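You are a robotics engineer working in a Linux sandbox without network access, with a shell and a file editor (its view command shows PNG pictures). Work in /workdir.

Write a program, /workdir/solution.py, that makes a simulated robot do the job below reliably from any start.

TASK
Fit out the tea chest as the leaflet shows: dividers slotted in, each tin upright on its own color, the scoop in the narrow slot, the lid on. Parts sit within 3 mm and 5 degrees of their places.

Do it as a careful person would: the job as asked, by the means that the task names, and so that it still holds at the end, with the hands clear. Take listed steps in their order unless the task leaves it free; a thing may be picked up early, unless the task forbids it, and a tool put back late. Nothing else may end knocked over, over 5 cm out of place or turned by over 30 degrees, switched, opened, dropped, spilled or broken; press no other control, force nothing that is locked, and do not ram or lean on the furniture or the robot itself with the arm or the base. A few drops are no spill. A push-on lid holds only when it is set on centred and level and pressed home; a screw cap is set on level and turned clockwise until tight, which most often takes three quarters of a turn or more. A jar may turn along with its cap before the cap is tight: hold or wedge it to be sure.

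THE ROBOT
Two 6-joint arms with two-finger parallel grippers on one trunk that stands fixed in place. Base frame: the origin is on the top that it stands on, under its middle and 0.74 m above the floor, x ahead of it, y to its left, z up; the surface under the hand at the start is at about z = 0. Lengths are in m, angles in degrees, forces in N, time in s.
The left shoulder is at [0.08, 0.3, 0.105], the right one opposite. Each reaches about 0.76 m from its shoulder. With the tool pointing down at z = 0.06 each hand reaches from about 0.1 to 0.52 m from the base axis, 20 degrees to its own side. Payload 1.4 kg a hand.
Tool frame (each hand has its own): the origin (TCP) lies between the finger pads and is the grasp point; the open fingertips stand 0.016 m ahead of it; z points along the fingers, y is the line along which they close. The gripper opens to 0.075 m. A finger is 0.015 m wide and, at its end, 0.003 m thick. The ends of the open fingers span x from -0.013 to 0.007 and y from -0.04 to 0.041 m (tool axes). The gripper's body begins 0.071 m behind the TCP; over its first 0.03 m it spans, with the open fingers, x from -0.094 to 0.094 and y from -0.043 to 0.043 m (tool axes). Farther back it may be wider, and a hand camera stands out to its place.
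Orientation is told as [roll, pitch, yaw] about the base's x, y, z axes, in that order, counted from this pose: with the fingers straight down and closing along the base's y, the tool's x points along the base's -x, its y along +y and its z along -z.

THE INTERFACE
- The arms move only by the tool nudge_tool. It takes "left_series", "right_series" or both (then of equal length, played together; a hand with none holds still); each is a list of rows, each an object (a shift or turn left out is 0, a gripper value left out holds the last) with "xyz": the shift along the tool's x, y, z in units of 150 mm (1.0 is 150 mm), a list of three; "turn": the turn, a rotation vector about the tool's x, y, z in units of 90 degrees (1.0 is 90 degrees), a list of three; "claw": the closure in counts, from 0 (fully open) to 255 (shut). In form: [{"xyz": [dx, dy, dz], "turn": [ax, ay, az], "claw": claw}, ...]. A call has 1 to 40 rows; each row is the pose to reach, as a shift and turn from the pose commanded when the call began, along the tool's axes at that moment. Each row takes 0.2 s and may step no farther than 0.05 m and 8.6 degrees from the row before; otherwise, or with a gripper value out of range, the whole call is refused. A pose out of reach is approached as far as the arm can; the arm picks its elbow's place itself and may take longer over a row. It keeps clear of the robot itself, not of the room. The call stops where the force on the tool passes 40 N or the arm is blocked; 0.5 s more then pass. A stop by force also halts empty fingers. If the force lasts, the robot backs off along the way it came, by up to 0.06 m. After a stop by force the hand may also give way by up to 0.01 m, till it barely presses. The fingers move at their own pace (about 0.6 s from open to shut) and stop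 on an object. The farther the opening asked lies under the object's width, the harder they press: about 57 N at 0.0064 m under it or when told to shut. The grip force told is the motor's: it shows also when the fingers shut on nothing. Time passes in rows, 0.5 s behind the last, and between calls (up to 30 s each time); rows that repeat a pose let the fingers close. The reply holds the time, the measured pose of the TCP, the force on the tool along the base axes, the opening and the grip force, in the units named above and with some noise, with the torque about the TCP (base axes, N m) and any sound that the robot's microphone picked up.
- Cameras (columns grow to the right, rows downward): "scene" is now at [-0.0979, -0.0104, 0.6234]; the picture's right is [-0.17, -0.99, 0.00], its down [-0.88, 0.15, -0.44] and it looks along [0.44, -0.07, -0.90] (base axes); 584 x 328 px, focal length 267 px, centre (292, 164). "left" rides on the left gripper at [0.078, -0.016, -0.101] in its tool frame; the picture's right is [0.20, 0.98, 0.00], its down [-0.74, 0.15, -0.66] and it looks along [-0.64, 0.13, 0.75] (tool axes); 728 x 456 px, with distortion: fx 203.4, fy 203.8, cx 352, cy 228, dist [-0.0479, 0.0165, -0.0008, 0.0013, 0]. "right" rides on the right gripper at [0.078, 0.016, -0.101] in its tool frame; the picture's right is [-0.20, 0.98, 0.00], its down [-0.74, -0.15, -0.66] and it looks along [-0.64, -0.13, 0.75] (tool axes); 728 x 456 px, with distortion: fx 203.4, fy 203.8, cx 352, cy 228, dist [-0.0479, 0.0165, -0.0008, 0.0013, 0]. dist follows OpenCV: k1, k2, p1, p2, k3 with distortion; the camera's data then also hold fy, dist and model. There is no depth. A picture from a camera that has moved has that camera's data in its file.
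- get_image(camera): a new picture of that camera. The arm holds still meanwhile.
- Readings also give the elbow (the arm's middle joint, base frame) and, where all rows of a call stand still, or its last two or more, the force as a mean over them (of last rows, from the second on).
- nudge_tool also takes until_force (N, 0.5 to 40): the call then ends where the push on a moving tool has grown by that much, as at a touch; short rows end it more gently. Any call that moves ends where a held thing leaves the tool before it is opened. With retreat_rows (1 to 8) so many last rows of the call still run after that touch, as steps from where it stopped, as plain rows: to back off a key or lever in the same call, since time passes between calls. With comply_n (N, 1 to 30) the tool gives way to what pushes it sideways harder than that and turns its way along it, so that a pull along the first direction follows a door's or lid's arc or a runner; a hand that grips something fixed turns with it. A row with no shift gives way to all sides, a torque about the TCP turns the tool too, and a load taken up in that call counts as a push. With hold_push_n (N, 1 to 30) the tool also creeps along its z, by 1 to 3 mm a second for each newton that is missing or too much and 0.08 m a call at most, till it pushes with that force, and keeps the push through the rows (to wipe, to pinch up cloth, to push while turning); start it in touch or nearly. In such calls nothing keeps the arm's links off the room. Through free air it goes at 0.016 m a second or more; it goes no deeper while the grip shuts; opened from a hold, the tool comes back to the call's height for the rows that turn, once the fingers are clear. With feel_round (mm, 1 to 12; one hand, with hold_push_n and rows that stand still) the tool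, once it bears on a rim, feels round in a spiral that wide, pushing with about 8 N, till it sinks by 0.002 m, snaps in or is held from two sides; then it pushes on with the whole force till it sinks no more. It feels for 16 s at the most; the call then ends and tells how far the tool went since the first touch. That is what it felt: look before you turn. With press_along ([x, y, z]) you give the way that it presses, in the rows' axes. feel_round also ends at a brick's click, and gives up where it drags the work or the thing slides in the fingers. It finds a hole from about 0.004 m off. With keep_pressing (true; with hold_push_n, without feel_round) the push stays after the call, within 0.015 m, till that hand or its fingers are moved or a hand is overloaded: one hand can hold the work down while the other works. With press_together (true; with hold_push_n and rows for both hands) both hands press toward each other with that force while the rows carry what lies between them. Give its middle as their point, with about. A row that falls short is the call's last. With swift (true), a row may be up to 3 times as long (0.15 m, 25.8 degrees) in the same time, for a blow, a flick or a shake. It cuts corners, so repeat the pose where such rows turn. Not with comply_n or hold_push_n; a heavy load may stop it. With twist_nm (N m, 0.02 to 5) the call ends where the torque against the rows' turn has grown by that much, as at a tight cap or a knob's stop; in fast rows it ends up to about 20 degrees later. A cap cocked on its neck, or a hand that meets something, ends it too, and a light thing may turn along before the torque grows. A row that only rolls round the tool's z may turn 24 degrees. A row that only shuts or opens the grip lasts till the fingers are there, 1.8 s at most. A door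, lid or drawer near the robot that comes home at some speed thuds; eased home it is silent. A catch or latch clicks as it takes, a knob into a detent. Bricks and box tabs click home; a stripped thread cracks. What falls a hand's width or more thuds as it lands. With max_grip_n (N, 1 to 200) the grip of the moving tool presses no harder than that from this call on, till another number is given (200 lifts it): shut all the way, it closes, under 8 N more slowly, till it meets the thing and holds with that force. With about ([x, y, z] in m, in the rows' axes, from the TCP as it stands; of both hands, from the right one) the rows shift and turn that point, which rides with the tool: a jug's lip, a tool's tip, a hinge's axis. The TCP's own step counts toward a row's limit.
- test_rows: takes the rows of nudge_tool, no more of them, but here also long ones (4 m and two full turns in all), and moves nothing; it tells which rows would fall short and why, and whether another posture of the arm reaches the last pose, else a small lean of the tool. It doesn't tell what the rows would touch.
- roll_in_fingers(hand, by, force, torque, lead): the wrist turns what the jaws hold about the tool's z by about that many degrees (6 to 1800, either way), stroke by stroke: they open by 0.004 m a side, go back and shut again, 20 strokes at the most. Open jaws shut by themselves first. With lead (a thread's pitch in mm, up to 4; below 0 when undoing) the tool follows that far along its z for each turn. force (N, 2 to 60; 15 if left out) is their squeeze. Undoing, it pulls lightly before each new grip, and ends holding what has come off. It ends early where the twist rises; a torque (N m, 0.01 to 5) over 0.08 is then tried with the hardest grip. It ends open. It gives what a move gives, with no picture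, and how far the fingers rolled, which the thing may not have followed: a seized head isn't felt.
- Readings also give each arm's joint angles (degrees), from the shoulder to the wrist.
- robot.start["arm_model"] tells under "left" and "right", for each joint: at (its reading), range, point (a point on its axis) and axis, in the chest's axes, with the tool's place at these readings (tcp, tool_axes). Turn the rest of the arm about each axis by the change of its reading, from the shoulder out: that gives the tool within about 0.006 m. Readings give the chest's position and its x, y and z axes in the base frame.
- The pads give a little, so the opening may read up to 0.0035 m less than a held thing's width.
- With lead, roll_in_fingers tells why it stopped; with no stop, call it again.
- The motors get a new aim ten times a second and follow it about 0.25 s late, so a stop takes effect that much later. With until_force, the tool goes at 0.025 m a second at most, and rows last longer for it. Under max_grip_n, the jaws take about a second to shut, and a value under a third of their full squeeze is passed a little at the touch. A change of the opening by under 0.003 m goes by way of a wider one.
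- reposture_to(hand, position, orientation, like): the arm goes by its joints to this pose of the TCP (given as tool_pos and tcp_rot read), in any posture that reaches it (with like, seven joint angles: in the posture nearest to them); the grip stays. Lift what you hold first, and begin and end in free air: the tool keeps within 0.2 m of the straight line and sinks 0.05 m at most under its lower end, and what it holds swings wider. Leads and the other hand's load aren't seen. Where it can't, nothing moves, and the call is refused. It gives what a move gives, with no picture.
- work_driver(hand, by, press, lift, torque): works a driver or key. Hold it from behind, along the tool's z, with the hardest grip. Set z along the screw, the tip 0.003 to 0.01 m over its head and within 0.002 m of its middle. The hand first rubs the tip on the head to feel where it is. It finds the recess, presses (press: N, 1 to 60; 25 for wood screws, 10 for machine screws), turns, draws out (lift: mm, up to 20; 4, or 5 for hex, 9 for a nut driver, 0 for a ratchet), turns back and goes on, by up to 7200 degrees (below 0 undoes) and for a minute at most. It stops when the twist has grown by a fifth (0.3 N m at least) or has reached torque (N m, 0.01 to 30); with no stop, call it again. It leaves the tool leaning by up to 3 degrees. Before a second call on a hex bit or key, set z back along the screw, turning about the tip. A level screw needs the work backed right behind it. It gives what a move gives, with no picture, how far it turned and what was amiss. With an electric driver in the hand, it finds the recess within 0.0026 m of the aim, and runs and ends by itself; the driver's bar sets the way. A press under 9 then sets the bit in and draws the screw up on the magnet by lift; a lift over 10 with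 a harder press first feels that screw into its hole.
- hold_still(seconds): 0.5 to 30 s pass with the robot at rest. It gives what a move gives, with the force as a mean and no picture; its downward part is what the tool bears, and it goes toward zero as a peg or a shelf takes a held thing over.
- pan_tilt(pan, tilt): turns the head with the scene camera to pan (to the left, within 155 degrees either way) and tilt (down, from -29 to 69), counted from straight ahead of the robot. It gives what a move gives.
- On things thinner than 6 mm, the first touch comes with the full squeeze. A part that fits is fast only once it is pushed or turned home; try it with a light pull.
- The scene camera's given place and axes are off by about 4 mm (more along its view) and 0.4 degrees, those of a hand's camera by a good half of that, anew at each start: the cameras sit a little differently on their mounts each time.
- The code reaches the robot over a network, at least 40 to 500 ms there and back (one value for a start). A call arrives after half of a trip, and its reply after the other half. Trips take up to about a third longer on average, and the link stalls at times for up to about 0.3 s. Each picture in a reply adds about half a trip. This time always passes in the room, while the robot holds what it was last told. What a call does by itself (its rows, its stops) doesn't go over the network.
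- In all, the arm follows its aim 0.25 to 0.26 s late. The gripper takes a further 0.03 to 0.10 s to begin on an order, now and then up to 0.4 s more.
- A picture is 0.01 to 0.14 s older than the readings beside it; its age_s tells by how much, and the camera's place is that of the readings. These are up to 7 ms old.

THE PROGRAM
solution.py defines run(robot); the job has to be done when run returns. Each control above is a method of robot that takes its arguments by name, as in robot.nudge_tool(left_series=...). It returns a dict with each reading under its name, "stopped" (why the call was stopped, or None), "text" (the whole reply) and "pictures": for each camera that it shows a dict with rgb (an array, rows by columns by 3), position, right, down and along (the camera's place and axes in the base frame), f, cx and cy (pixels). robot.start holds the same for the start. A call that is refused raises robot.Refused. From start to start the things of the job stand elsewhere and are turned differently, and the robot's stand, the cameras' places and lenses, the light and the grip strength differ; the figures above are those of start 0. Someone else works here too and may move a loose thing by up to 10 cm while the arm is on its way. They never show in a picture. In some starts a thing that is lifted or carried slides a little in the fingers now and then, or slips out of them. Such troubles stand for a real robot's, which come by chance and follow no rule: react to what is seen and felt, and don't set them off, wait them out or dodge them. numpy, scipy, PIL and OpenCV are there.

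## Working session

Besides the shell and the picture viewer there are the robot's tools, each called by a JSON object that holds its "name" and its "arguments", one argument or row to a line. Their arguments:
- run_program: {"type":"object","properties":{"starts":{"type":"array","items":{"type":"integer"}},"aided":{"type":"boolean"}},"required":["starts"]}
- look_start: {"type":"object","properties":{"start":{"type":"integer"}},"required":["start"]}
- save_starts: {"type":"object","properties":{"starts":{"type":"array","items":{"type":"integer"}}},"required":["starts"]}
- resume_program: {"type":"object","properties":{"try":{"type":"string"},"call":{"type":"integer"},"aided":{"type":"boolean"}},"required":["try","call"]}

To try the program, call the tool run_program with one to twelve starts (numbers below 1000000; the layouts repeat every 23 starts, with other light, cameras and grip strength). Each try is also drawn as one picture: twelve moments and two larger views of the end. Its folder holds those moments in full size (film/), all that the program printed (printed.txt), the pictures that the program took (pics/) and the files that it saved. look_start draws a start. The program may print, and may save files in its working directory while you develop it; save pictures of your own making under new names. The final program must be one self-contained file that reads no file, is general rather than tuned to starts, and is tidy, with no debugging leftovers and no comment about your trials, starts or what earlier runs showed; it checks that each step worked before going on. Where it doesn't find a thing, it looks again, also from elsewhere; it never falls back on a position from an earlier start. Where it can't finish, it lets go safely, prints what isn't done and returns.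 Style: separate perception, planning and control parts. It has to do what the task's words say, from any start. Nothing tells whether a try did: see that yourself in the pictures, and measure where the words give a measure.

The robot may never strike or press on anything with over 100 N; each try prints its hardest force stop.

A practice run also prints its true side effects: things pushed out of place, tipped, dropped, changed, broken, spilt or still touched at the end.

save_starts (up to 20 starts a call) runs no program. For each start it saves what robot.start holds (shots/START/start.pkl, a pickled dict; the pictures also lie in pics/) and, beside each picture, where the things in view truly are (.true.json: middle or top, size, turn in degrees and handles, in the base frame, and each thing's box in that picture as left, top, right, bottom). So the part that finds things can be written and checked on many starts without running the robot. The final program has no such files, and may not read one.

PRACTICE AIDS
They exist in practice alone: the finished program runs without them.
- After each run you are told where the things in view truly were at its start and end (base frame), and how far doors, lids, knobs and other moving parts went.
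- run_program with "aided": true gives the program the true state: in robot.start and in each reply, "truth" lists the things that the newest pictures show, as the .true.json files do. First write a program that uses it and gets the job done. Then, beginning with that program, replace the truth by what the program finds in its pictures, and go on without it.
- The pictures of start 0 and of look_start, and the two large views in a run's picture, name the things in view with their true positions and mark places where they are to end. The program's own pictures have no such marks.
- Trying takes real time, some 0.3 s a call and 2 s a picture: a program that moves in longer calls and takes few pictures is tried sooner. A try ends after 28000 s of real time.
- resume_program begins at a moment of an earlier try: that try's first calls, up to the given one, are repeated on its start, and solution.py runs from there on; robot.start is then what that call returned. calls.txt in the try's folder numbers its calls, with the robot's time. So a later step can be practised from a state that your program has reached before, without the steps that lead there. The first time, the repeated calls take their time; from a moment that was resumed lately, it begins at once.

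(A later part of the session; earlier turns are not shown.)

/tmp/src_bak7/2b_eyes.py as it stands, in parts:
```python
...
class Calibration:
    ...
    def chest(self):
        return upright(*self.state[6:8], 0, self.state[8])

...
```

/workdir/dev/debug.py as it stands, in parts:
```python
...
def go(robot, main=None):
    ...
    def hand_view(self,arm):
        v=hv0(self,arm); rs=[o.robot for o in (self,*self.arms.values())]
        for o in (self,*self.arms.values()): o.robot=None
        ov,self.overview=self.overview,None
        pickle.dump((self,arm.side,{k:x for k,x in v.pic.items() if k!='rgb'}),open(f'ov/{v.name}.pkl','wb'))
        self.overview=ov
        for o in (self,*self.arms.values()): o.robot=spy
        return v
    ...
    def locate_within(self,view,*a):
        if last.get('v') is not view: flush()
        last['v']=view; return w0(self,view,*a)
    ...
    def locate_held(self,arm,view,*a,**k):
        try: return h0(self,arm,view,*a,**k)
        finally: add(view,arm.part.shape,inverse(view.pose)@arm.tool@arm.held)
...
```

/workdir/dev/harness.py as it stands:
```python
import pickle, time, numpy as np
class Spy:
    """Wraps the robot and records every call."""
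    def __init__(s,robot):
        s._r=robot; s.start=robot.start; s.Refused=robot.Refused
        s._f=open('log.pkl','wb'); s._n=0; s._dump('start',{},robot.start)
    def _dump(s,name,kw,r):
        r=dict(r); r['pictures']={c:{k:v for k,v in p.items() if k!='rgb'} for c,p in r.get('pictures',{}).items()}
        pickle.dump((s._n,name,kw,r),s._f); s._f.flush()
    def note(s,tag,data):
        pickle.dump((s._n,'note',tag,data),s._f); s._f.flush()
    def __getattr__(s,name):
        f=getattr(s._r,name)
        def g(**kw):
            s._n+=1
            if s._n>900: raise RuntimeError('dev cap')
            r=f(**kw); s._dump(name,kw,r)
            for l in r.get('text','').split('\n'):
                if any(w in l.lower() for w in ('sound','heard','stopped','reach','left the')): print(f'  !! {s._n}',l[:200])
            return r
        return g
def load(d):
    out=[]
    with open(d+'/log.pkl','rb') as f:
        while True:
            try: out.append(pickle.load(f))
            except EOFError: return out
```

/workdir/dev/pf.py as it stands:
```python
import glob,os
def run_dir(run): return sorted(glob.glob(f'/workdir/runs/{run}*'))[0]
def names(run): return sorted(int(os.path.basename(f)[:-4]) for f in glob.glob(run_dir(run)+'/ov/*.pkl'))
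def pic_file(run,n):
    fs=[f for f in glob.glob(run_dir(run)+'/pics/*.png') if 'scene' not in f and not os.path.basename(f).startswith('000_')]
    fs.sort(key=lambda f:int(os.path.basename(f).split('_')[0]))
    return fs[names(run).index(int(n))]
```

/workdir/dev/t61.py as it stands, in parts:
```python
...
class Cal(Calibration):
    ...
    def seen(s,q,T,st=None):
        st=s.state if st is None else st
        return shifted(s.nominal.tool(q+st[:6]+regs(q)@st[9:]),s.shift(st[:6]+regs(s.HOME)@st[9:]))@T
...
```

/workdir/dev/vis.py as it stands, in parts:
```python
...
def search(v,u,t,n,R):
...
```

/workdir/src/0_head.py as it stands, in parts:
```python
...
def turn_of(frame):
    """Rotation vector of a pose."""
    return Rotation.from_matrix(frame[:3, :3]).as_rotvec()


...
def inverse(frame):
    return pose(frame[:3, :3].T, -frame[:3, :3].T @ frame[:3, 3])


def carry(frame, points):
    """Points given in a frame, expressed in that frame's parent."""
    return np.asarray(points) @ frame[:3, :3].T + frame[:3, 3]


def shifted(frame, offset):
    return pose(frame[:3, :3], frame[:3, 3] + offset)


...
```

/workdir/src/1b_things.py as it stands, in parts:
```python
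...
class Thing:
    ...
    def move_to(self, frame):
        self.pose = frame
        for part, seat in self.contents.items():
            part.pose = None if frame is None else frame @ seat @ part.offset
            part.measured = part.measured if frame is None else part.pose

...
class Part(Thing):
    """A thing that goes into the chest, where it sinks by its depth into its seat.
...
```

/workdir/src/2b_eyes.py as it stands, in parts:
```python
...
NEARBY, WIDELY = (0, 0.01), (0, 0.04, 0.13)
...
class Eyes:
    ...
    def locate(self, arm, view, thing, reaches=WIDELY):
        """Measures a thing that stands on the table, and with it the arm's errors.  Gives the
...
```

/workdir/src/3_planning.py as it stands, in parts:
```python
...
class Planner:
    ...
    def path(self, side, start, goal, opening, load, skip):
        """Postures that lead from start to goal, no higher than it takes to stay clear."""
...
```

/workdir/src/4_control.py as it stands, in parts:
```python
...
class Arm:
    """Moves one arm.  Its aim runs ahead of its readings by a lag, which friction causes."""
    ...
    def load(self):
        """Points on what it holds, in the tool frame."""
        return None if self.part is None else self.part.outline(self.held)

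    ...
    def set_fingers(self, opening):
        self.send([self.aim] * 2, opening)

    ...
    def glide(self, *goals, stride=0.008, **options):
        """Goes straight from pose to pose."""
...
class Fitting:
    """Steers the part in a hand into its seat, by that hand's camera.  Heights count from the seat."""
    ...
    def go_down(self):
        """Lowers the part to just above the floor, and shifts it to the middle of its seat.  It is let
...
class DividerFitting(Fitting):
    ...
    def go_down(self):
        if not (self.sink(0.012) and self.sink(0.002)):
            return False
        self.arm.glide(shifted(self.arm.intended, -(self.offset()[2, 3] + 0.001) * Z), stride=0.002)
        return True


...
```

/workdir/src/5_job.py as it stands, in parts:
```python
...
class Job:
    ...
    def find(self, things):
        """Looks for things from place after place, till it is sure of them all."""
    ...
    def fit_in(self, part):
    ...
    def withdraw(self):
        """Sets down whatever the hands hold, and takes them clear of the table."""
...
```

```bash
cd /workdir/dev; cat t96.py; grep -n "def finger_pieces" -B12 -A32 ../src/*.py | cut -d- -f3- | head -80; sed -n 1,60p lib.py
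```

```text
from lib import *
import re,glob,os
rows=[]
for d in sorted(glob.glob('/workdir/runs/04[4-9]*')+glob.glob('/workdir/runs/05[0-9]*')):
    if not os.path.exists(d+'/trace.txt'): continue
    run=os.path.basename(d); txt=open(d+'/trace.txt').read().split('\n'); L=None; N=names(run)
    for i,l in enumerate(txt):
        if 'PLACED' not in l: continue
        back=[j for j in range(i-1,max(i-40,0),-1) if re.match(r'\s+(centre|sink 1 )',txt[j])]
        if not back: continue
        j=back[0]; seg='\n'.join(txt[j:i])
        mm=re.search(r'\[(\d+)\] (\w+( tin)?) within',seg)
        if not mm or 'PLACED' in seg: continue
        n=int(mm[1]); name=mm[2]
        if name!='scoop' and 'tin' not in name: continue
        vec=lambda s: np.array(re.search(r'\[([^\]]*)\]',s)[1].split(),float)
        m=N[N.index(n)-1]
        try: eyes,side,p=pickle.load(open(f'{d}/ov/{m:03d}.pkl','rb'))
        except Exception as e: continue
        arm=eyes.arms[side]
        if arm.held is None: continue
        L=L or load(d); Ts=[]
        for k,nm,kw,r in L:
            if m-2<=k<=n and nm=='nudge_tool': Ts.append(arm.nominal.tool(arm.nominal.posture(read_pose(r,arm.name))))
        if len(Ts)!=3: continue
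        R=arm.held[:3,:3]; sgn=np.sign(R[1,1]); sx=np.sign(R[0,0])
        f=lambda e: np.array([sx*e[0],sgn*e[1]])
        mv=lambda a,b: f(R.T@(inverse(a)@b)[:3,3]*1000)
        rows.append([name=='scoop',side,*f(vec(txt[j])),*f(vec(l)),*mv(Ts[0],Ts[1]),*mv(Ts[1],Ts[2]),arm.held[1,3]*1000,*np.degrees(arm.joints)])
A=np.array(rows); np.save('/tmp/rel.npy',A)
for sc in (1,0):
  for side in (1,-1):
    B=A[(A[:,0]==sc)&(A[:,1]==side)]; d=B[:,4:6]-B[:,2:4]
    print('scoop' if sc else 'tin',side,len(B),'before',B[:,2:4].mean(0),B[:,2:4].std(0),'after',B[:,4:6].mean(0),B[:,4:6].std(0),'shift',d.mean(0),d.std(0),'release move',B[:,6:8].mean(0),B[:,6:8].std(0),'rise move',B[:,8:10].mean(0),B[:,8:10].std(0))
  B=A[A[:,0]==sc]; d=B[:,4:6]-B[:,2:4]
  for ax in (0,1):
    M=np.column_stack([np.ones(len(B)),B[:,6+ax],B[:,8+ax],B[:,2+ax]]); c=np.linalg.lstsq(M,d[:,ax],rcond=None)[0]; print('   axis',ax,'const, release, rise, before',c,'resid',(d[:,ax]-M@c).std())
            ("white", 0.6, on_sheet([-0.2, -0.19, 0.19, 0.2], up)),
            ("white", -0.6, on_sheet([-0.232, -0.222, 0.222, 0.232], up))]


# A finger's section at several depths along the tool: (z, thickness, least x, greatest x).
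FINGER = [(0.016, 0.003, -0.008, 0.007), (-0.010, 0.0078, -0.027, 0.008),
          (-0.050, 0.024, -0.062, 0.009), (-0.072, 0.025, -0.094, 0.009)]
HAND_BODY = box(-0.094, 0.012, -0.047, 0.047, -0.105, -0.065)
HAND_MOTOR = box(-0.078, -0.010, -0.034, 0.034, -0.20, -0.105)
HAND_CAMERA = box(0.062, 0.100, -0.036, 0.036, -0.125, -0.088)


../src/1_parts.py:320:def finger_pieces(opening):
    """The corner points of the convex pieces of both fingers, in the tool frame."""
    pieces = []
    for side in (-1, 1):
        sections = [grid([x0, x1], [side * opening / 2, side * (opening / 2 + thick)], [z])
                    for z, thick, x0, x1 in FINGER]
        pieces += [np.vstack(pair) for pair in zip(sections, sections[1:])]
    return pieces


def finger_shape(side):
    """The outline of the open fingers as the camera of that hand sees it."""
    lines = [([-0.0432, 0.0376, -0.046], [-0.0076, 0.0376, 0.016], Y),
             ([-0.0424, -0.0374, -0.0362], [-0.0069, -0.0374, 0.012], -Y),
             ([-0.002, 0.0277, -0.0706], [-0.002, 0.0013, -0.0706], -Z)]
    for s in (-1, 1):
        lines += [([0.007, s * 0.0424, -0.009], [0.007, s * 0.0604, -0.053], -s * Y),
                  ([0.007, s * 0.04, 0.0098], [0.007, s * 0.04285, -0.006], -s * Y)]
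    mirror = np.array([1, -side, 1])
    return Shape([line(mirror * a, mirror * b, mirror * dark, -PALE, spacing=0.002) for a, b, dark in lines])


def finger_surface():
    """Points on the shut fingers from the tips back, and the way that each goes as they open."""
    depths = [0.016, 0.012, 0.008, 0.004, 0, -0.005, -0.01, -0.016, -0.023, -0.031, -0.04, -0.05, -0.06]
    table = np.array(FINGER[::-1])
    points = []
    for z in depths:
        thick, x0, x1 = (np.interp(z, table[:, 0], column) for column in table.T[1:])
        points.append(grid(np.linspace(x0, x1, 4), [-thick, -1e-6, 1e-6, thick], [z]))
    return np.vstack(points), np.sign(np.vstack(points) * Y) / 2


"""dev: load the src parts as one module namespace"""
import glob, sys, types, pickle, json
sys.path.insert(0,'/workdir/dev')
def source(): return ''.join(l for f in sorted(glob.glob('/workdir/src/*.py')) for l in open(f) if '#DBG' not in l)
_ns={}
for _f in sorted(glob.glob('/workdir/src/*.py')): exec(compile(open(_f).read(),_f,'exec'),globals())
from harness import load
from pf import pic_file, names, run_dir
np.set_printoptions(precision=3,suppress=True,linewidth=200)
def read_pose(r,h): return pose(Rotation.from_euler('xyz',r[h+'_tcp_rot'],degrees=True).as_matrix()@TOOL_DOWN,r[h+'_tool_pos'])
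def true_pose(t): return upright(t['centre'][0],t['centre'][1],t['foot_top_z'][0],t['yaw']*DEG)
def run_views(d):
    L=load(d); fs=[f for f in sorted(glob.glob(d+'/pics/*.png'),key=lambda f:int(f.split('/')[-1].split('_')[0])) if not f.split('/')[-1].startswith('000_')]
    out=[]; last=None; i=0
    for n,name,kw,r in L:
        if name=='note': continue
        if 'left_tool_pos' in r: last=r
        if name=='get_image':
            c=kw['camera']; p=dict(r['pictures'][c]); p['rgb']=cv2.imread(fs[i])[:,:,::-1].copy(); v=View(p); v.name=fs[i].split('/')[-1][:-4]; v.cam=c; v.state=last; v.truth=r.get('truth'); v.pic=p; v.n=n
            if c!='scene': v.tool=read_pose(last,c); v.block_hand(v.tool,last[c+'_width'])
            out.append(v); i+=1
    return out
def overlay(v,items,scale=2,crop=None,blocked=None,gamma=1.0):
    im=(255*(v.pic['rgb'][:,:,::-1]/255.)**gamma).astype(np.uint8); im=cv2.resize(im,None,fx=scale,fy=scale,interpolation=cv2.INTER_CUBIC)
    b=v.blocked if blocked is None else blocked
    cs,_=cv2.findContours(cv2.resize(b,im.shape[1::-1],interpolation=cv2.INTER_NEAREST),cv2.RETR_LIST,cv2.CHAIN_APPROX_SIMPLE); cv2.drawContours(im,cs,-1,(255,128,0),1)
    allp=[]
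    for shape,T in items:
        e=shape.edges[~hidden_by(shape.solids,shape.edges[:,:3],carry(inverse(T),v.pose[:3,3]))]; e=np.vstack([e,lump_outlines(v,shape,T)]); e=e[v.shows(carry(T,e[:,:3]),b)]
        if not len(e): continue
        f,n,c=match_edges(v,e,T,1.5); u=v.pixels(carry(T,e[:,:3])); r=((u-f)*n).sum(1); allp.append(u)
        for p,x,k in zip(u,r,c):
            x0,y0=((p+0.5)*scale-0.5).round().astype(int); cv2.circle(im,(int(x0),int(y0)),1+(scale>3),(0,255,0) if abs(x)<0.7 and k>0.03 else (0,0,255),-1)
    if crop and allp:
        u=np.vstack(allp); c=(u.min(0)+u.max(0))/2; x0=int(np.clip(c[0]-crop[0]/2,0,v.size[0]-crop[0])*scale); y0=int(np.clip(c[1]-crop[1]/2,0,v.size[1]-crop[1])*scale); im=im[y0:y0+int(crop[1]*scale),x0:x0+int(crop[0]*scale)]
    elif crop: im=im[:int(crop[1]*scale),:int(crop[0]*scale)]
    im=im[::-1,::-1].copy() if v.cam!='scene' else im.copy()
    cv2.putText(im,v.name,(4,14),0,0.5,(0,255,255)); return im
def tile(ims,cols,out):
    ims=list(ims)
    while len(ims)%cols: ims.append(np.zeros_like(ims[0]))
    cv2.imwrite(out,np.vstack([np.hstack(ims[i:i+cols]) for i in range(0,len(ims),cols)]))
def shot(i,c):
    s=pickle.load(open(f'/workdir/shots/{i}/start.pkl','rb')); v=View(s['pictures'][c]); v.pic=s['pictures'][c]; v.cam=c; v.name=f'{i}{c}'; v.state=s
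    v.truth=json.load(open(f'/workdir/shots/{i}/pics/000_{c}.true.json'))['things']
    if c!='scene': v.tool=read_pose(s,c)
    return v
def multi(v,shape,guess,spread,n=12,seed=0,**kw):
    rng=np.random.default_rng(seed); best=None
    for k in range(n):
        f=fit_shape(v,shape,guess,spread,start=rng.normal(size=6)*np.array(spread)*0.6*(k>0),**kw)
        if best is None or f.points>best.points: best=f
    return best
def all_things(i):
    out=[]
    for c in ('scene','left','right'):
        for t in json.load(open(f'/workdir/shots/{i}/pics/000_{c}.true.json'))['things']:
            if not any(u['name']==t['name'] and u['centre']==t['centre'] for u in out): out.append(t)
    return out
def fill_truth(w,things):
```

```bash
cd /workdir; python3 - <<'E'
import json
t=json.load(open('shots/0/pics/000_scene.true.json'))
for x in t['things']:
    if 'scoop' in x['name'] or 'chest' in x['name']: print(x)
E
cd dev; python3 t96.py
```

```text
{'name': 'tea chest', 'centre': [0.235, -0.176, 0.023], 'size': [0.19, 0.177, 0.046], 'yaw': 91.0, 'tilt': 0, 'foot_top_z': [0.0, 0.046], 'box': [293, 108, 381, 183]}
{'name': 'tea scoop', 'centre': [0.215, 0.107, 0.009], 'size': [0.15, 0.03, 0.018], 'yaw': 108.0, 'tilt': 0, 'foot_top_z': [0.0, 0.018], 'box': [198, 153, 255, 184]}
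{'name': 'tea chest lid', 'centre': [0.37, -0.385, 0.032], 'size': [0.19, 0.177, 0.064], 'yaw': -90.0, 'tilt': 0, 'foot_top_z': [0.0, 0.064], 'box': [353, 63, 419, 127]}
scoop 1 39 before [0.2   0.214] [0.574 0.586] after [ 0.014 -0.02 ] [0.625 1.086] shift [-0.186 -0.234] [0.479 1.114] release move [-0.204 -0.469] [0.989 0.592] rise move [-0.282 -0.095] [2.277 0.959]
scoop -1 26 before [-0.05   0.225] [0.577 0.499] after [-0.218 -0.445] [0.655 0.908] shift [-0.168 -0.669] [0.466 0.993] release move [ 0.047 -0.358] [0.425 0.732] rise move [-0.922  0.457] [1.229 1.373]
   axis 0 const, release, rise, before [-0.161  0.071 -0.019 -0.209] resid 0.4514768082108391
   axis 1 const, release, rise, before [-0.153  0.345 -0.249 -0.353] resid 0.9660044097568388
tin 1 232 before [0.038 0.238] [0.549 0.545] after [-0.096  0.156] [0.758 0.743] shift [-0.134 -0.082] [0.606 0.732] release move [-0.08  -0.096] [0.674 0.773] rise move [-0.019 -0.079] [1.806 1.792]
tin -1 173 before [0.09  0.064] [0.575 0.512] after [-0.042  0.079] [0.662 0.707] shift [-0.132  0.016] [0.66  0.581] release move [-0.028 -0.091] [0.62 0.56] rise move [0.119 0.364] [1.744 1.755]
   axis 0 const, release, rise, before [-0.108  0.125 -0.009 -0.289] resid 0.5997417488535012
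   axis 1 const, release, rise, before [ 0.032  0.274 -0.056 -0.249] resid 0.6085799193466547
```

```bash
cd /workdir/dev; cat > exp_rel.py <<'E'
"""practice only: stages of letting go"""
from lib import *
import lib
def main(robot):
    job=Job(robot); w=job.workplace; part=w.scoop
    job.find([job.chest,w.lid,w.rest,*w.tins,w.scoop])
    let0=Arm.let_go; F={}
    ins0=Fitting.insert
    def insert(self): F['f']=self; ins0(self)
    Fitting.insert=insert
    def measure(arm,tag):
        keep,arm.part=arm.part,None
        job.chest.move_to(job.chest.pose)
        view=job.eyes.hand_view(arm); seen=job.eyes.locate(arm,view,job.chest,NEARBY)
        fit=job.eyes.locate_within(view,part,job.chest,seen); S=inverse(seen@job.chest.contents[part])
        e=S@fit.pose; h=S@arm.tool; s=np.sign(h[1,1]); arm.part=keep
        tip=carry(h,0.011*Z)
        print('STAGE',tag,'scoop',(e[:3,3]*[1,s,1]*1000).round(2),np.degrees(turn_of(e)).round(1),'sup',round(fit.support,2),'hand',(tip*[1,s,1]*1000).round(2),'roll',round(np.degrees(h[1,2])*s,1),'w',arm.width,'cam',np.sign(h[0,0]))
    def let_go(arm,opening,rise):
        if part not in job.chest.contents: return let0(arm,opening,rise)
        f=F['f']
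        for k in range(3):
            measure(arm,'held'); arm.part=None
            arm.set_fingers(opening); measure(arm,'open')
            if k==2: break
            arm.set_fingers(0); measure(arm,'shut'); arm.part=part
            job.eyes.locate_held(arm,job.eyes.hand_view(arm)); f.go_down()
        start=arm.tool
        for h in (4,8,12):
            arm.glide(shifted(start,h*0.001*Z)); measure(arm,f'up{h}')
        arm.glide(shifted(start,rise*Z)); measure(arm,'up')
    Arm.let_go=let_go
    Part.tolerance=0.01
    job.fit_in(part)
    job.withdraw()
E
cat > ../solution.py <<'E'
import sys; sys.path.insert(0,'/workdir/dev')
import debug, exp_rel
def run(robot): debug.go(robot, exp_rel.main)
E
```

```text
(no output)
```

{"name": "run_program", "arguments": {
  "starts": [304,312,315,322,317,320]
}}

```text
start 304: the program ran to its end; ended at 150 s after 81 calls; force stops 0; side effects: none; picture: runs/055_start304/film.png
truly, at the start (base frame, m): tea chest middle [0.275, 0.008, 0.023], turned 172.0 degrees; long divider middle [0.246, -0.233, 0.027], turned -98.0 degrees; short divider middle [0.21, -0.228, 0.027], turned -98.0 degrees; short divider middle [0.175, -0.223, 0.027], turned -98.0 degrees; red tea tin middle [0.404, 0.284, 0.03], turned 77.0 degrees; green tea tin middle [0.496, 0.354, 0.03], turned 1.0 degrees; blue tea tin middle [0.437, -0.026, 0.03], turned 153.0 degrees; yellow tea tin middle [0.527, 0.282, 0.03], turned -6.0 degrees; purple tea tin middle [0.356, 0.181, 0.03], turned -25.0 degrees; black tea tin middle [0.158, 0.183, 0.03], turned 100.0 degrees; tea scoop middle [0.25, 0.207, 0.009], turned -71.0 degrees; tea chest lid middle [0.406, -0.251, 0.032], turned -89.0 degrees; divider rest middle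 [0.21, -0.228, 0.01], turned -98.0 degrees; large tier middle [0.42, 0.52, 0.017], turned -90.0 degrees; small tier middle [0.255, 0.51, 0.017], turned -90.0 degrees; candelabra arm middle [0.349, -0.616, 0.051], turned 0.0 degrees
truly, at the end (base frame, m): tea chest middle [0.275, 0.008, 0.023], turned 172.0 degrees; long divider middle [0.246, -0.233, 0.027], turned -98.0 degrees; short divider middle [0.21, -0.228, 0.027], turned -98.0 degrees; short divider middle [0.175, -0.223, 0.027], turned -98.0 degrees; red tea tin middle [0.404, 0.284, 0.03], turned 77.0 degrees; green tea tin middle [0.496, 0.354, 0.03], turned 1.0 degrees; blue tea tin middle [0.437, -0.026, 0.03], turned 153.0 degrees; yellow tea tin middle [0.527, 0.282, 0.03], turned -6.0 degrees; purple tea tin middle [0.356, 0.181, 0.03], turned -25.0 degrees; black tea tin middle [0.158, 0.183, 0.03], turned 100.0 degrees; tea scoop middle [0.282, 0.066, 0.017], turned 172.0 degrees; tea chest lid middle [0.406, -0.251, 0.032], turned -89.0 degrees

start 312: the program ran to its end; ended at 463 s after 173 calls; force stops 0; side effects: none; picture: runs/055_start312/film.png
truly, at the start (base frame, m): tea chest middle [0.331, -0.219, 0.023], turned -95.0 degrees; long divider middle [0.278, -0.426, 0.027], turned -89.0 degrees; short divider middle [0.242, -0.426, 0.027], turned -89.0 degrees; short divider middle [0.206, -0.427, 0.027], turned -89.0 degrees; red tea tin middle [0.371, -0.014, 0.03], turned 167.0 degrees; green tea tin middle [0.373, 0.178, 0.03], turned 133.0 degrees; blue tea tin middle [0.097, 0.025, 0.03], turned -179.0 degrees; yellow tea tin middle [0.217, -0.023, 0.03], turned -65.0 degrees; purple tea tin middle [0.427, 0.072, 0.03], turned 156.0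 degrees; black tea tin middle [0.654, 0.106, 0.03], turned -47.0 degrees; tea scoop middle [0.108, -0.158, 0.009], turned -18.0 degrees; tea chest lid middle [0.414, -0.45, 0.032], turned -88.0 degrees; large tier middle [0.42, 0.32, 0.017], turned -90.0 degrees; divider rest middle [0.242, -0.426, 0.01], turned -89.0 degrees; small tier middle [0.255, 0.31, 0.017], turned -90.0 degrees; crown middle [0.275, 0.415, 0.011], turned -90.0 degrees
truly, at the end (base frame, m): tea chest middle [0.332, -0.219, 0.023], turned -95.0 degrees; long divider middle [0.278, -0.426, 0.027], turned -89.0 degrees; short divider middle [0.242, -0.426, 0.027], turned -89.0 degrees; short divider middle [0.206, -0.427, 0.027], turned -89.0 degrees; red tea tin middle [0.371, -0.014, 0.03], turned 167.0 degrees; green tea tin middle [0.373, 0.178, 0.03], turned 133.0 degrees; blue tea tin middle [0.097, 0.025, 0.03], turned -179.0 degrees; yellow tea tin middle [0.217, -0.023, 0.03], turned -65.0 degrees; purple tea tin middle [0.427, 0.072, 0.03], turned 156.0 degrees; black tea tin middle [0.654, 0.106, 0.03], turned -47.0 degrees; tea scoop middle [0.274, -0.214, 0.017], turned -95.0 degrees; tea chest lid middle [0.414, -0.45, 0.032], turned -88.0 degrees

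start 315: the program ran to its end; ended at 141 s after 69 calls; force stops 0; side effects: none; picture: runs/055_start315/film.png
truly, at the start (base frame, m): tea chest middle [0.353, 0.109, 0.023], turned 10.0 degrees; long divider middle [0.277, -0.175, 0.027], turned -90.0 degrees; short divider middle [0.241, -0.175, 0.027], turned -90.0 degrees; short divider middle [0.205, -0.174, 0.027], turned -90.0 degrees; red tea tin middle [0.161, 0.308, 0.03], turned -136.0 degrees; green tea tin middle [0.5, 0.485, 0.03], turned 81.0 degrees; blue tea tin middle [0.247, -0.043, 0.03], turned 175.0 degrees; yellow tea tin middle [0.381, 0.473, 0.03], turned 109.0 degrees; purple tea tin middle [0.256, 0.354, 0.03], turned 104.0 degrees; black tea tin middle [0.456, 0.365, 0.03], turned -43.0 degrees; tea scoop middle [0.36, 0.314, 0.009], turned 85.0 degrees; tea chest lid middle [0.41, -0.14, 0.032], turned 83.0 degrees; candelabra arm middle [0.349, -0.516, 0.051], turned 0.0 degrees; divider rest middle [0.241, -0.175, 0.01], turned -90.0 degrees; candelabra arm middle [0.349, -0.563, 0.051], turned 0.0 degrees; leaflet middle [0.619, 0.12, 0.133], turned -90.0 degrees
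truly, at the end (base frame, m): tea chest middle [0.354, 0.108, 0.023], turned 9.0 degrees; long divider middle [0.277, -0.175, 0.027], turned -90.0 degrees; short divider middle [0.241, -0.175, 0.027], turned -90.0 degrees; short divider middle [0.205, -0.174, 0.027], turned -90.0 degrees; red tea tin middle [0.161, 0.308, 0.03], turned -136.0 degrees; green tea tin middle [0.5, 0.485, 0.03], turned 81.0 degrees; blue tea tin middle [0.247, -0.043, 0.03], turned 175.0 degrees; yellow tea tin middle [0.381, 0.473, 0.03], turned 109.0 degrees; purple tea tin middle [0.256, 0.354, 0.03], turned 104.0 degrees; black tea tin middle [0.456, 0.365, 0.03], turned -43.0 degrees; tea scoop middle [0.364, 0.051, 0.017], turned 9.0 degrees; tea chest lid middle [0.41, -0.14, 0.032], turned 83.0 degrees

start 322: the program ran to its end; ended at 152 s after 87 calls; force stops 0; side effects: none; picture: runs/055_start322/film.png
truly, at the start (base frame, m): tea chest middle [0.235, -0.176, 0.023], turned 91.0 degrees; long divider middle [0.226, -0.417, 0.027], turned -87.0 degrees; short divider middle [0.19, -0.419, 0.027], turned -87.0 degrees; short divider middle [0.154, -0.421, 0.027], turned -87.0 degrees; red tea tin middle [0.317, -0.002, 0.03], turned -50.0 degrees; green tea tin middle [0.071, 0.092, 0.03], turned -37.0 degrees; blue tea tin middle [0.302, 0.17, 0.03], turned -17.0 degrees; yellow tea tin middle [0.427, 0.166, 0.03], turned 22.0 degrees; purple tea tin middle [0.067, -0.091, 0.03], turned 161.0 degrees; black tea tin middle [0.403, -0.082, 0.03], turned 121.0 degrees; tea scoop middle [0.215, 0.107, 0.009], turned 108.0 degrees; tea chest lid middle [0.37, -0.385, 0.032], turned -90.0 degrees; large tier middle [0.37, 0.37, 0.017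], turned -90.0 degrees; small tier middle [0.205, 0.36, 0.017], turned -90.0 degrees; leaflet middle [0.569, -0.13, 0.133], turned -90.0 degrees; medium tier middle [0.39, 0.535, 0.017], turned -90.0 degrees
truly, at the end (base frame, m): tea chest middle [0.235, -0.176, 0.023], turned 91.0 degrees; long divider middle [0.226, -0.417, 0.027], turned -87.0 degrees; short divider middle [0.19, -0.419, 0.027], turned -87.0 degrees; short divider middle [0.154, -0.421, 0.027], turned -87.0 degrees; red tea tin middle [0.317, -0.002, 0.03], turned -50.0 degrees; green tea tin middle [0.071, 0.092, 0.03], turned -37.0 degrees; blue tea tin middle [0.302, 0.17, 0.03], turned -17.0 degrees; yellow tea tin middle [0.427, 0.166, 0.03], turned 22.0 degrees; purple tea tin middle [0.067, -0.091, 0.03], turned 161.0 degrees; black tea tin middle [0.403, -0.082, 0.03], turned 121.0 degrees; tea scoop middle [0.293, -0.174, 0.017], turned 91.0 degrees; tea chest lid middle [0.37, -0.385, 0.032], turned -90.0 degrees

start 317: the program ran to its end; ended at 159 s after 91 calls; force stops 0; side effects: none; picture: runs/055_start317/film.png
truly, at the start (base frame, m): tea chest middle [0.36, 0.035, 0.023], turned -103.0 degrees; long divider middle [0.205, -0.154, 0.027], turned -93.0 degrees; short divider middle [0.169, -0.152, 0.027], turned -93.0 degrees; short divider middle [0.133, -0.15, 0.027], turned -93.0 degrees; red tea tin middle [0.369, 0.255, 0.03], turned 52.0 degrees; green tea tin middle [0.538, 0.311, 0.03], turned 2.0 degrees; blue tea tin middle [0.158, -0.041, 0.03], turned 3.0 degrees; yellow tea tin middle [0.324, 0.38, 0.03], turned -47.0 degrees; purple tea tin middle [0.134, 0.133, 0.03], turned -6.0 degrees; black tea tin middle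 [0.447, 0.268, 0.03], turned -176.0 degrees; tea scoop middle [0.24, 0.224, 0.009], turned -176.0 degrees; tea chest lid middle [0.404, -0.221, 0.032], turned -86.0 degrees; large tier middle [0.42, 0.52, 0.017], turned -90.0 degrees; small tier middle [0.255, 0.51, 0.017], turned -90.0 degrees; divider rest middle [0.169, -0.152, 0.01], turned -93.0 degrees; candelabra arm middle [0.349, -0.616, 0.051], turned 0.0 degrees
truly, at the end (base frame, m): tea chest middle [0.36, 0.035, 0.023], turned -103.0 degrees; long divider middle [0.205, -0.154, 0.027], turned -93.0 degrees; short divider middle [0.169, -0.152, 0.027], turned -93.0 degrees; short divider middle [0.133, -0.15, 0.027], turned -93.0 degrees; red tea tin middle [0.369, 0.255, 0.03], turned 52.0 degrees; green tea tin middle [0.538, 0.311, 0.03], turned 2.0 degrees; blue tea tin middle [0.158, -0.041, 0.03], turned 3.0 degrees; yellow tea tin middle [0.324, 0.38, 0.03], turned -47.0 degrees; purple tea tin middle [0.134, 0.133, 0.03], turned -6.0 degrees; black tea tin middle [0.447, 0.268, 0.03], turned -176.0 degrees; tea scoop middle [0.304, 0.047, 0.017], turned -103.0 degrees; tea chest lid middle [0.404, -0.221, 0.032], turned -86.0 degrees

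start 320: the program ran to its end; ended at 119 s after 60 calls; force stops 0; side effects: none; picture: runs/055_start320/film.png
truly, at the start (base frame, m): tea chest middle [0.223, 0.115, 0.023], turned -144.0 degrees; long divider middle [0.289, -0.158, 0.027], turned -86.0 degrees; short divider middle [0.253, -0.161, 0.027], turned -86.0 degrees; short divider middle [0.217, -0.164, 0.027], turned -86.0 degrees; red tea tin middle [0.333, 0.489, 0.03], turned -109.0 degrees; green tea tin middle [0.359, 0.327, 0.03], turned -158.0 degrees; blue tea tin middle [0.223, 0.338, 0.03], turned 135.0 degrees; yellow tea tin middle [0.463, 0.316, 0.03], turned -127.0 degrees; purple tea tin middle [0.418, 0.417, 0.03], turned -91.0 degrees; black tea tin middle [0.433, 0.08, 0.03], turned 172.0 degrees; tea chest lid middle [0.467, -0.223, 0.032], turned -14.0 degrees; candelabra arm middle [0.349, -0.516, 0.051], turned 0.0 degrees; divider rest middle [0.253, -0.161, 0.01], turned -86.0 degrees; leaflet middle [0.619, 0.12, 0.133], turned -90.0 degrees; candelabra arm middle [0.349, -0.563, 0.051], turned 0.0 degrees; candelabra arm middle [0.349, -0.61, 0.051], turned 0.0 degrees
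truly, at the end (base frame, m): tea chest middle [0.223, 0.115, 0.023], turned -144.0 degrees; long divider middle [0.289, -0.158, 0.027], turned -86.0 degrees; short divider middle [0.253, -0.161, 0.027], turned -86.0 degrees; short divider middle [0.217, -0.164, 0.027], turned -86.0 degrees; red tea tin middle [0.333, 0.489, 0.03], turned -109.0 degrees; green tea tin middle [0.359, 0.327, 0.03], turned -158.0 degrees; blue tea tin middle [0.223, 0.338, 0.03], turned 135.0 degrees; yellow tea tin middle [0.463, 0.316, 0.03], turned -127.0 degrees; purple tea tin middle [0.418, 0.417, 0.03], turned -91.0 degrees; black tea tin middle [0.433, 0.08, 0.03], turned 172.0 degrees; tea scoop middle [0.189, 0.162, 0.017], turned -144.0 degrees; tea chest lid middle [0.467, -0.223, 0.032], turned -14.0 degrees
```

```bash
cd /workdir; cp dev/baseline_052.py solution.py; cd runs; for r in 055_*; do echo "## $r"; grep -E "STAGE|SETBACK|Traceback|Error" $r/trace.txt | cut -c1-150 | sed 's/STAGE //; s/  */ /g'; done
```

```text
## 055_start304
held scoop [-0.2 0.56 0.31] [ 0. -0.2 0.3] sup 0.85 hand [ 0.72 0.54 12.96] roll -0.2 w 0.0129 cam 1.0
open scoop [-0.12 0.71 0.03] [ 0. -0. 0.5] sup 0.82 hand [ 0.89 -0.78 11.75] roll -0.7 w 0.0168 cam 1.0
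shut scoop [-0.1 -0.67 0.09] [ 0.1 -0.1 -0.1] sup 0.88 hand [ 0.89 -0.74 11.74] roll -0.7 w 0.0129 cam 1.0
held scoop [ 0.34 -0.07 0.14] [ 0.1 -0.2 -0.5] sup 0.85 hand [ 1.33 -0.11 11.85] roll -0.7 w 0.0129 cam 1.0
open scoop [0.37 0.28 0.11] [ 0. -0.1 0. ] sup 0.84 hand [ 0.69 -1.1 12.96] roll -0.9 w 0.0172 cam 1.0
shut scoop [ 0.5 -0.72 0.12] [ 0.1 -0.1 -0.4] sup 0.88 hand [ 0.78 -0.8 12.98] roll -0.9 w 0.0129 cam 1.0
held scoop [ 1.29 -0.33 0.13] [ 0.1 -0.1 -0.1] sup 0.88 hand [ 1.59 -0.4 13.03] roll -0.8 w 0.0129 cam 1.0
open scoop [1.3 0.06 0.13] [-0. -0.1 0.4] sup 0.84 hand [ 1.58 -0.86 12.67] roll -1.2 w 0.0172 cam 1.0
up4 scoop [ 1.3 -0.62 0.04] [ 0. -0.1 -0.3] sup 0.83 hand [ 0.42 -1.53 17.93] roll -1.4 w 0.0172 cam 1.0
up8 scoop [ 1.27 -0.31 0.11] [ 0.1 -0.1 0. ] sup 0.82 hand [ 0.5 -1.46 21.46] roll -1.3 w 0.0172 cam 1.0
up12 scoop [ 1.26 -0.4 0.06] [ 0.1 -0.1 -0.1] sup 0.83 hand [ 0.63 -1.38 24.86] roll -1.3 w 0.0172 cam 1.0
up scoop [1.26 0.28 0.05] [ 0. -0. 0.7] sup 0.9 hand [ 1.09 -1.05 63.15] roll -1.3 w 0.0172 cam 1.0
## 055_start312
 SETBACK the right arm was stopped: out of reach
 SETBACK the scoop is out of reach
 SETBACK the left arm was stopped: out of reach
 SETBACK the scoop is out of reach
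held scoop [-0.82 -0.78 0.1 ] [ 0.2 0. -0.3] sup 0.94 hand [-0.93 -0.22 13.12] roll -0.5 w 0.0128 cam -1.0
open scoop [-0.86 -0.98 0.1 ] [ 0.2 0.1 -0.1] sup 0.88 hand [-1.07 0.18 12.55] roll -0.5 w 0.0166 cam -1.0
shut scoop [-0.96 0.08 0.08] [ 0.1 0.1 -0.2] sup 0.94 hand [-1.16 0.53 12.58] roll -0.6 w 0.0128 cam -1.0
held scoop [0.18 0.72 0.08] [0.1 0.1 0.2] sup 0.74 hand [-0.22 0.78 13.74] roll 0.8 w 0.0128 cam -1.0
open scoop [-0.01 0.74 0.08] [ 0.2 0.1 -0.1] sup 0.91 hand [-0.17 0.37 12.62] roll 0.5 w 0.017 cam -1.0
shut scoop [-0.17 0.82 0.1 ] [ 0.2 0.1 -0.2] sup 0.97 hand [-0.37 0.96 12.5 ] roll 0.6 w 0.0131 cam -1.0
held scoop [0.23 0.51 0.1 ] [ 0.2 0.1 -0.3] sup 0.91 hand [ 0.06 0.77 13.05] roll 0.7 w 0.0128 cam -1.0
open scoop [0.18 0.68 0.03] [ 0.2 0.2 -0.2] sup 0.95 hand [ 0.06 0.61 12.99] roll 0.7 w 0.0163 cam -1.0
up4 scoop [0.15 0.84 0.05] [ 0.2 0.1 -0.3] sup 0.96 hand [-0. 2.22 18.1 ] roll 0.8 w 0.017 cam -1.0
up8 scoop [0.12 0.79 0.01] [ 0.2 0.2 -0.4] sup 0.92 hand [ 0.16 1.62 21.84] roll 0.7 w 0.017 cam -1.0
up12 scoop [0.11 0.97 0.03] [ 0.2 0.1 -0.2] sup 0.91 hand [ 0.37 2.71 26.15] roll 0.8 w 0.017 cam -1.0
up scoop [0.18 0.79 0.04] [ 0.2 0.1 -0.4] sup 0.91 hand [ 0.28 1.52 64.03] roll 1.1 w 0.017 cam -1.0
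## 055_start315
held scoop [-0.49 0.79 0.06] [-0.1 0.1 -0.2] sup 0.97 hand [ 0.85 0.31 11.54] roll -0.5 w 0.0129 cam -1.0
open scoop [-0.59 0.72 0.01] [-0. 0.1 -0.2] sup 0.86 hand [ 0.72 -0.56 11.7 ] roll -0.7 w 0.0167 cam -1.0
shut scoop [-0.57 -0.03 0.03] [-0. 0.1 -0.2] sup 0.97 hand [ 0.71 -0.6 11.62] roll -0.7 w 0.0129 cam -1.0
held scoop [ 0.24 -0.62 0.09] [-0.1 0.1 -0.3] sup 1.0 hand [ 1.4 -1.11 12.23] roll -0.3 w 0.0129 cam -1.0
open scoop [ 0.31 -0.59 0.05] [-0.1 0. -0.3] sup 0.96 hand [ 1.41 -0.23 12.32] roll -0.3 w 0.016 cam -1.0
shut scoop [0.18 0.18 0.07] [-0.1 0. -0.2] sup 1.0 hand [ 1.26 -0.17 12.14] roll -0.6 w 0.0129 cam -1.0
held scoop [ 0.47 -0.02 0.06] [-0.1 0.1 -0.2] sup 1.0 hand [ 1.39 -0.39 12.36] roll -0.2 w 0.0129 cam -1.0
open scoop [0.42 0.01 0.06] [-0.1 0. -0.3] sup 1.0 hand [ 1.41 -0.26 12.31] roll -0.3 w 0.0143 cam -1.0
up4 scoop [0.46 1.12 0.05] [-0.1 0.1 -0.6] sup 0.95 hand [ 2.3 -0.61 17.18] roll -0.6 w 0.017 cam -1.0
up8 scoop [0.49 0.83 0.06] [-0.1 0.1 -0.4] sup 0.9 hand [ 2.4 -0.7 19.93] roll -0.8 w 0.017 cam -1.0
up12 scoop [0.45 0.85 0.06] [-0.1 0.1 -0.4] sup 0.93 hand [ 1.46 0.08 24.42] roll -0.5 w 0.017 cam -1.0
up scoop [ 0.44 0.82 -0. ] [-0.2 0.1 -0.6] sup 0.88 hand [ 1.3 -0.53 60.49] roll -0.5 w 0.017 cam -1.0
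## 055_start317
held scoop [-0.04 0.54 0.11] [-0.2 0.1 -0. ] sup 0.84 hand [-0.66 0.11 13.01] roll -0.6 w 0.0129 cam -1.0
open scoop [ 0.07 0.29 -0.01] [-0.1 0.1 0. ] sup 0.88 hand [-0.7 -0.69 11.93] roll -0.7 w 0.0168 cam -1.0
shut scoop [ 0.24 -0.59 0.03] [-0. 0. -0.2] sup 0.9 hand [-0.64 -0.57 11.85] roll -0.6 w 0.0131 cam -1.0
held scoop [ 0.51 -0.1 0.03] [-0.1 -0. -0.3] sup 0.87 hand [-0.21 -0.05 12.36] roll -0.5 w 0.0131 cam -1.0
open scoop [ 0.69 -0.22 0.03] [-0.1 0. -0.3] sup 0.87 hand [-0.38 -0.78 12.63] roll -0.6 w 0.017 cam -1.0
shut scoop [ 0.73 -0.22 -0.03] [ 0. 0. -0.] sup 0.96 hand [-0.27 -0.41 12.74] roll -0.5 w 0.0129 cam -1.0
held scoop [ 0.64 -0.2 -0.06] [ 0.1 -0.1 0.5] sup 0.91 hand [-0.57 -0.4 12.86] roll 1.4 w 0.0129 cam -1.0
open scoop [ 0.48 -0.25 -0.01] [-0. -0. 0.4] sup 0.87 hand [-1.35 0.32 12.72] roll 1.7 w 0.0168 cam -1.0
up4 scoop [0.91 0.96 0. ] [-0. 0. 0.5] sup 0.81 hand [ 0.33 1.42 18.29] roll 2.1 w 0.0168 cam -1.0
up8 scoop [ 0.9 1.31 -0.03] [ 0. -0. 0.8] sup 0.86 hand [-0.55 -0.21 20.94] roll 1.8 w 0.0168 cam -1.0
up12 scoop [ 0.98 1.1 -0.05] [ 0. -0. 0.5] sup 0.9 hand [ 0.69 0.26 25.44] roll 1.9 w 0.0168 cam -1.0
up scoop [0.97 1.3 0.03] [-0.1 -0. 0.7] sup 0.84 hand [ 1.44 -1.17 63.29] roll 2.0 w 0.0168 cam -1.0
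## 055_start320
held scoop [0.1 0.07 0.34] [ 0.1 -0.3 -0.1] sup 0.86 hand [-0.46 -0.04 12.31] roll 0.2 w 0.013 cam 1.0
open scoop [ 0.3 0.71 -0.09] [0. 0. 0.6] sup 0.83 hand [-0.43 -0.37 12.32] roll 0.0 w 0.017 cam 1.0
shut scoop [ 0.4 0.25 -0.13] [ 0. 0. -0.] sup 0.87 hand [-0.28 0.06 12.31] roll 0.1 w 0.013 cam 1.0
held scoop [ 0.4 -0.97 0.36] [ 0. -0.2 -0. ] sup 0.86 hand [-0.28 -1.36 13.6 ] roll -0.1 w 0.013 cam 1.0
open scoop [ 0.31 -0.91 -0.1 ] [-0. 0. 0.1] sup 0.85 hand [ 0.03 -0.41 14.23] roll -0.0 w 0.017 cam 1.0
shut scoop [ 0.33 -0.36 -0.09] [-0. 0. -0.2] sup 0.86 hand [ 0.09 -0.7 14.23] roll 0.1 w 0.013 cam 1.0
held scoop [ 0.05 -0.59 0.17] [ 0. -0.1 -0.2] sup 0.85 hand [-0.17 -0.86 14.77] roll 0.2 w 0.013 cam 1.0
open scoop [ 0.09 -0.25 -0.05] [0. 0.1 0.2] sup 0.83 hand [ 0.18 0.13 14.54] roll 0.6 w 0.017 cam 1.0
up4 scoop [ 0.07 -0.28 -0.08] [0. 0. 0.2] sup 0.82 hand [-0.24 -0.85 18.91] roll 0.4 w 0.017 cam 1.0
up8 scoop [ 0.05 -0.42 -0.06] [ 0. 0. -0.1] sup 0.86 hand [-0.77 -1.6 23.34] roll 0.4 w 0.017 cam 1.0
up12 scoop [ 0.07 -0.21 -0.08] [0. 0. 0.2] sup 0.83 hand [-0.79 -1.64 27.08] roll 0.3 w 0.017 cam 1.0
up scoop [ 0.04 0.03 -0.08] [0.1 0.1 0.4] sup 0.89 hand [-0.75 -1.67 64.83] roll 0.4 w 0.017 cam 1.0
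## 055_start322
held scoop [-0.78 0.51 0.09] [0.1 0.1 0.3] sup 0.96 hand [-1.29 0.61 11.6 ] roll -0.2 w 0.0129 cam -1.0
open scoop [-0.85 0.3 0.1 ] [0.1 0.1 0.3] sup 0.92 hand [-1.98 -0.1 9.45] roll -0.7 w 0.015 cam -1.0
shut scoop [-1.04 -0.27 0.08] [0.1 0.1 0.1] sup 1.0 hand [-2.2 -0.26 8.74] roll -0.6 w 0.013 cam -1.0
held scoop [-0.73 0.29 0.1 ] [0.1 0.1 0.1] sup 0.96 hand [-1.82 0.37 8.92] roll -0.3 w 0.013 cam -1.0
open scoop [-0.73 0.24 0.09] [0.1 0.1 0.1] sup 0.95 hand [-1.82 0.08 9.05] roll -0.4 w 0.0147 cam -1.0
shut scoop [-0.54 0.85 0.09] [0.1 0.1 0.1] sup 0.98 hand [-1.69 0.94 8.98] roll -0.3 w 0.013 cam -1.0
held scoop [0.82 0.58 0.09] [0.1 0.1 0.5] sup 0.98 hand [-0.33 0.77 9.54] roll -0.6 w 0.013 cam -1.0
open scoop [0.9 0.09 0.07] [0.1 0.1 0.5] sup 0.92 hand [-0.21 -0.05 10.01] roll -0.6 w 0.0154 cam -1.0
up4 scoop [0.9 0.13 0.07] [0.1 0.1 0.5] sup 0.94 hand [ 0.41 -0.39 14.42] roll -0.9 w 0.017 cam -1.0
up8 scoop [0.89 0.02 0.03] [0.1 0.1 0.4] sup 0.94 hand [ 0.67 0.22 17.85] roll -0.8 w 0.017 cam -1.0
up12 scoop [ 0.94 -0.1 0.06] [0.1 0. 0.3] sup 0.93 hand [ 0.88 0.04 22. ] roll -0.7 w 0.017 cam -1.0
up scoop [ 0.94 -0.13 0.02] [0.1 0.1 0.5] sup 0.84 hand [ 1.1 -0.18 60.66] roll -0.7 w 0.017 cam -1.0
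```

```bash
cd /workdir/dev; cat > t99.py <<'E'
import glob,re,os,numpy as np
for d in sorted(glob.glob('/workdir/runs/0[345]*')):
    f=d+'/trace.txt'
    if not os.path.exists(f) or d.split('/')[-1][:3] in('054','055'): continue
    L=open(f).read().split('\n'); cur=''
    for i,l in enumerate(L):
        if l.startswith('=='): cur=l[3:]
        if 'RECHECK' in l and ('tin' in cur or 'scoop' in cur):
            nxt=[x.strip()[:60] for x in L[i+1:i+60] if re.search('SETBACK|PLACED|==|width',x)][:3]
            print(os.path.basename(d),cur,l.strip()[8:30],'->',' | '.join(re.sub(r' +',' ',x) for x in nxt))
H={}
for d in sorted(glob.glob('/workdir/runs/04[4-9]*')+glob.glob('/workdir/runs/05[0-3]*')):
    f=d+'/trace.txt'
    if not os.path.exists(f): continue
    for l in open(f):
        if l.startswith('  plan'): cur='fallen' if 'fallen' in l else [k for k in('divider','tin','scoop','lid') if k in l][0]
        if 'held vs plan' in l: H.setdefault(cur,[]).append(np.array(re.search(r'\[([^\]]*)\]',l)[1].split(),float))
for k,v in H.items():
    v=np.array(v); print(k,len(v),v.mean(0).round(1),v.std(0).round(1),np.percentile(v[:,2],[0,1,5,95,99,100]).round(1))
E
python3 t99.py
```

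```text
044_start188 green tin [ 0.46  2.74 -0.22] [  -> width 0.0455 held vs plan [-0.4 0.4 -0. ] [-0.3 0.2 0.3]  | PLACED [-0.44 -0.09 0.08] [-0.05 0.01 -0. ] | == red tin
044_start188 black tin [-1.2   1.68 -0.37] [  -> == yellow tin | width 0.0454 held vs plan [ 1.1 0.4 -0.5] [-0.3 0.4 -0.3]  | PLACED [ 0.12 0.16 -0.36] [ 0.1 0.22 -0. ]
044_start193 blue tin [2.17 0.09 0.35] [ 0.0 -> width 0.0454 held vs plan [0. 0.3 0.1] [-0.1 0.1 0.1] [-1 | PLACED [0.06 0.44 0.06] [-0.02 0.02 0.01] | == green tin
044_start193 purple tin [ 0.24 -2.41  0.16] [- -> width 0.0455 held vs plan [-1.1 0.6 0.1] [-0.2 0. 0. ] 
047_start188 green tin [ 1.06  2.58 -0.18] [  -> width 0.0455 held vs plan [-0.7 0.4 -0.9] [ 0. 0.2 -0.1]  | PLACED [-2.13 -0.23 0.02] [-0.08 0.05 -0.01] | == red tin
047_start188 purple tin [-1.64  2.29  0.11] [  -> width 0.0456 held vs plan [-1.2 0.6 -0. ] [-0. 0.1 -0.1]  | PLACED [-0.93 -0.23 -0. ] [-0.06 -0.07 -0.02] | == yellow tin
047_start199 red tin [-1.48 -0.73 -0.59] [  -> == black tin | width 0.0455 held vs plan [-0.5 -0.3 -0. ] [-0.3 0.1 -0.1]  | PLACED [-0.32 0.17 -0.26] [ 0.2 0.29 -0.01]
049_start211 black tin [-1.24  2.39 -0.46] [- -> width 0.0454 held vs plan [-1.8 0.4 0.3] [ 0. -0.2 0.1]  | PLACED [ 0.67 -0.18 -0.26] [-0.15 -0.49 -0. ] | == purple tin
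049_start218 purple tin [ 1.4  -1.24  0.17] [  -> == scoop | width 0.0128 held vs plan [ 0.5 0.5 -1.6] [ 0.3 -0.2 -0.3]  | PLACED [ 1. 0.38 -0.1 ] [-0.02 0.05 -1.07]
051_start234 green tin [-0.9  -1.55 -0.15] [  -> == red tin | width 0.0455 held vs plan [-1.6 0.6 -0.9] [-0.4 0.3 0.1]  | SETBACK the left arm was stopped: injected drop
051_start234 green tin [-1.86 -1.85 -0.18] [  -> width 0.0455 held vs plan [-0.6 0.5 1.1] [-0. 0.4 -0.1] 
051_start234 green tin [-2.18  0.33  0.05] [  -> == black tin | width 0.0454 held vs plan [-0.8 -0.2 -0.3] [-0. 0. -0.4]  | SETBACK the right arm was stopped: injected drop
051_start235 blue tin [2.52 1.92 0.12] [ 0.0 -> width 0.0455 held vs plan [-0.6 0.2 -1. ] [ 0.1 0.2 -0. ]  | PLACED [-0.19 0.04 0.35] [ 0.22 -0.17 -0.01] | == purple tin
051_start239 purple tin [-2.24  0.12  0.17] [- -> width 0.0453 held vs plan [ 0.5 0.5 -0.5] [-0.2 -0.2 0.1]  | PLACED [-1.23 -0.17 0.09] [0. 0.01 0.02] | == yellow tin
051_start240 green tin [ 0.96 -1.7  -0.01] [  -> == red tin | width 0.0454 held vs plan [-0.7 0.3 -1.6] [ 0.2 -0.5 0.2]  | PLACED [ 0.18 -0.19 -0.34] [ 0.29 0.07 -0.01]
053_start313 yellow tin [-2.03  0.96 -0.3 ] [- -> width 0.0455 held vs plan [-0.6 -0.2 -1.2] [-0.1 -0.4 0.1]  | PLACED [ 0.07 -0.65 -0.27] [ 0.08 0.24 -0.01] | == scoop
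053_start315 red tin [-2.03 -1.91 -0.15] [- -> width 0.0456 held vs plan [-0.5 0.4 0.4] [-0.4 0.1 -0. ]  | PLACED [-0.04 0.29 -0.4 ] [-0.02 0.32 0. ] | == black tin
053_start315 green tin [-0.72  1.2   0.06] [0 -> == yellow tin | width 0.0456 held vs plan [-1.1 0.4 -0.1] [-0.1 -0.2 -0.2]  | PLACED [ 0.37 1.14 -0.33] [ 0.15 -0.19 0.01]
053_start316 black tin [ 1.25  1.98 -0.37] [- -> width 0.0456 held vs plan [-0.3 -0.3 -0.8] [-0.1 -0.5 -0.2]  | PLACED [-0.11 0.01 -0.21] [-0.18 0.08 -0.01] | == yellow tin
053_start317 blue tin [0.49 2.15 0.36] [ 0.1 -> width 0.0453 held vs plan [ 0.4 -0.2 0.7] [ 0. 0.4 -0.2]  | PLACED [0.98 0.76 0.25] [ 0.17 -0.04 0.01] | == green tin
053_start321 red tin [-2.52 -0.93 -0.48] [  -> width 0.0456 held vs plan [-0.8 -0.5 0.2] [-0. 0.1 -0.1]  | PLACED [ 0.52 -0.88 -0.16] [ 0.01 -0.1 0. ] | == scoop
053_start322 red tin [-0.89  0.88 -0.03] [  -> == yellow tin | width 0.0454 held vs plan [-0.5 -0.1 1. ] [-0.4 -0.4 -0.1]  | width 0.0455 held vs plan [ 1.6 -0.2 0.9] [-0.2 0.2 -0. ] 
divider 218 [-0.  -0.1 -0.1] [0.9 0.4 1. ] [-3.  -2.2 -1.6  1.6  2.8  6.4]
tin 540 [-0.2  0.1  0.2] [0.9 0.3 1.1] [-3.5 -2.  -1.5  2.   2.9  5.2]
scoop 66 [-0.4  0.  -0.3] [0.9 0.6 0.7] [-1.7 -1.6 -1.3  0.6  2.2  2.5]
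lid 105 [-0.4 -0.1 -0.1] [0.7 0.5 1.1] [-3.4 -3.2 -1.7  1.6  2.4  3.4]
fallen 32 [-0.2  0.2  0.3] [1.3 0.5 1.4] [-2.8 -2.5 -1.7  2.4  3.6  4. ]
```

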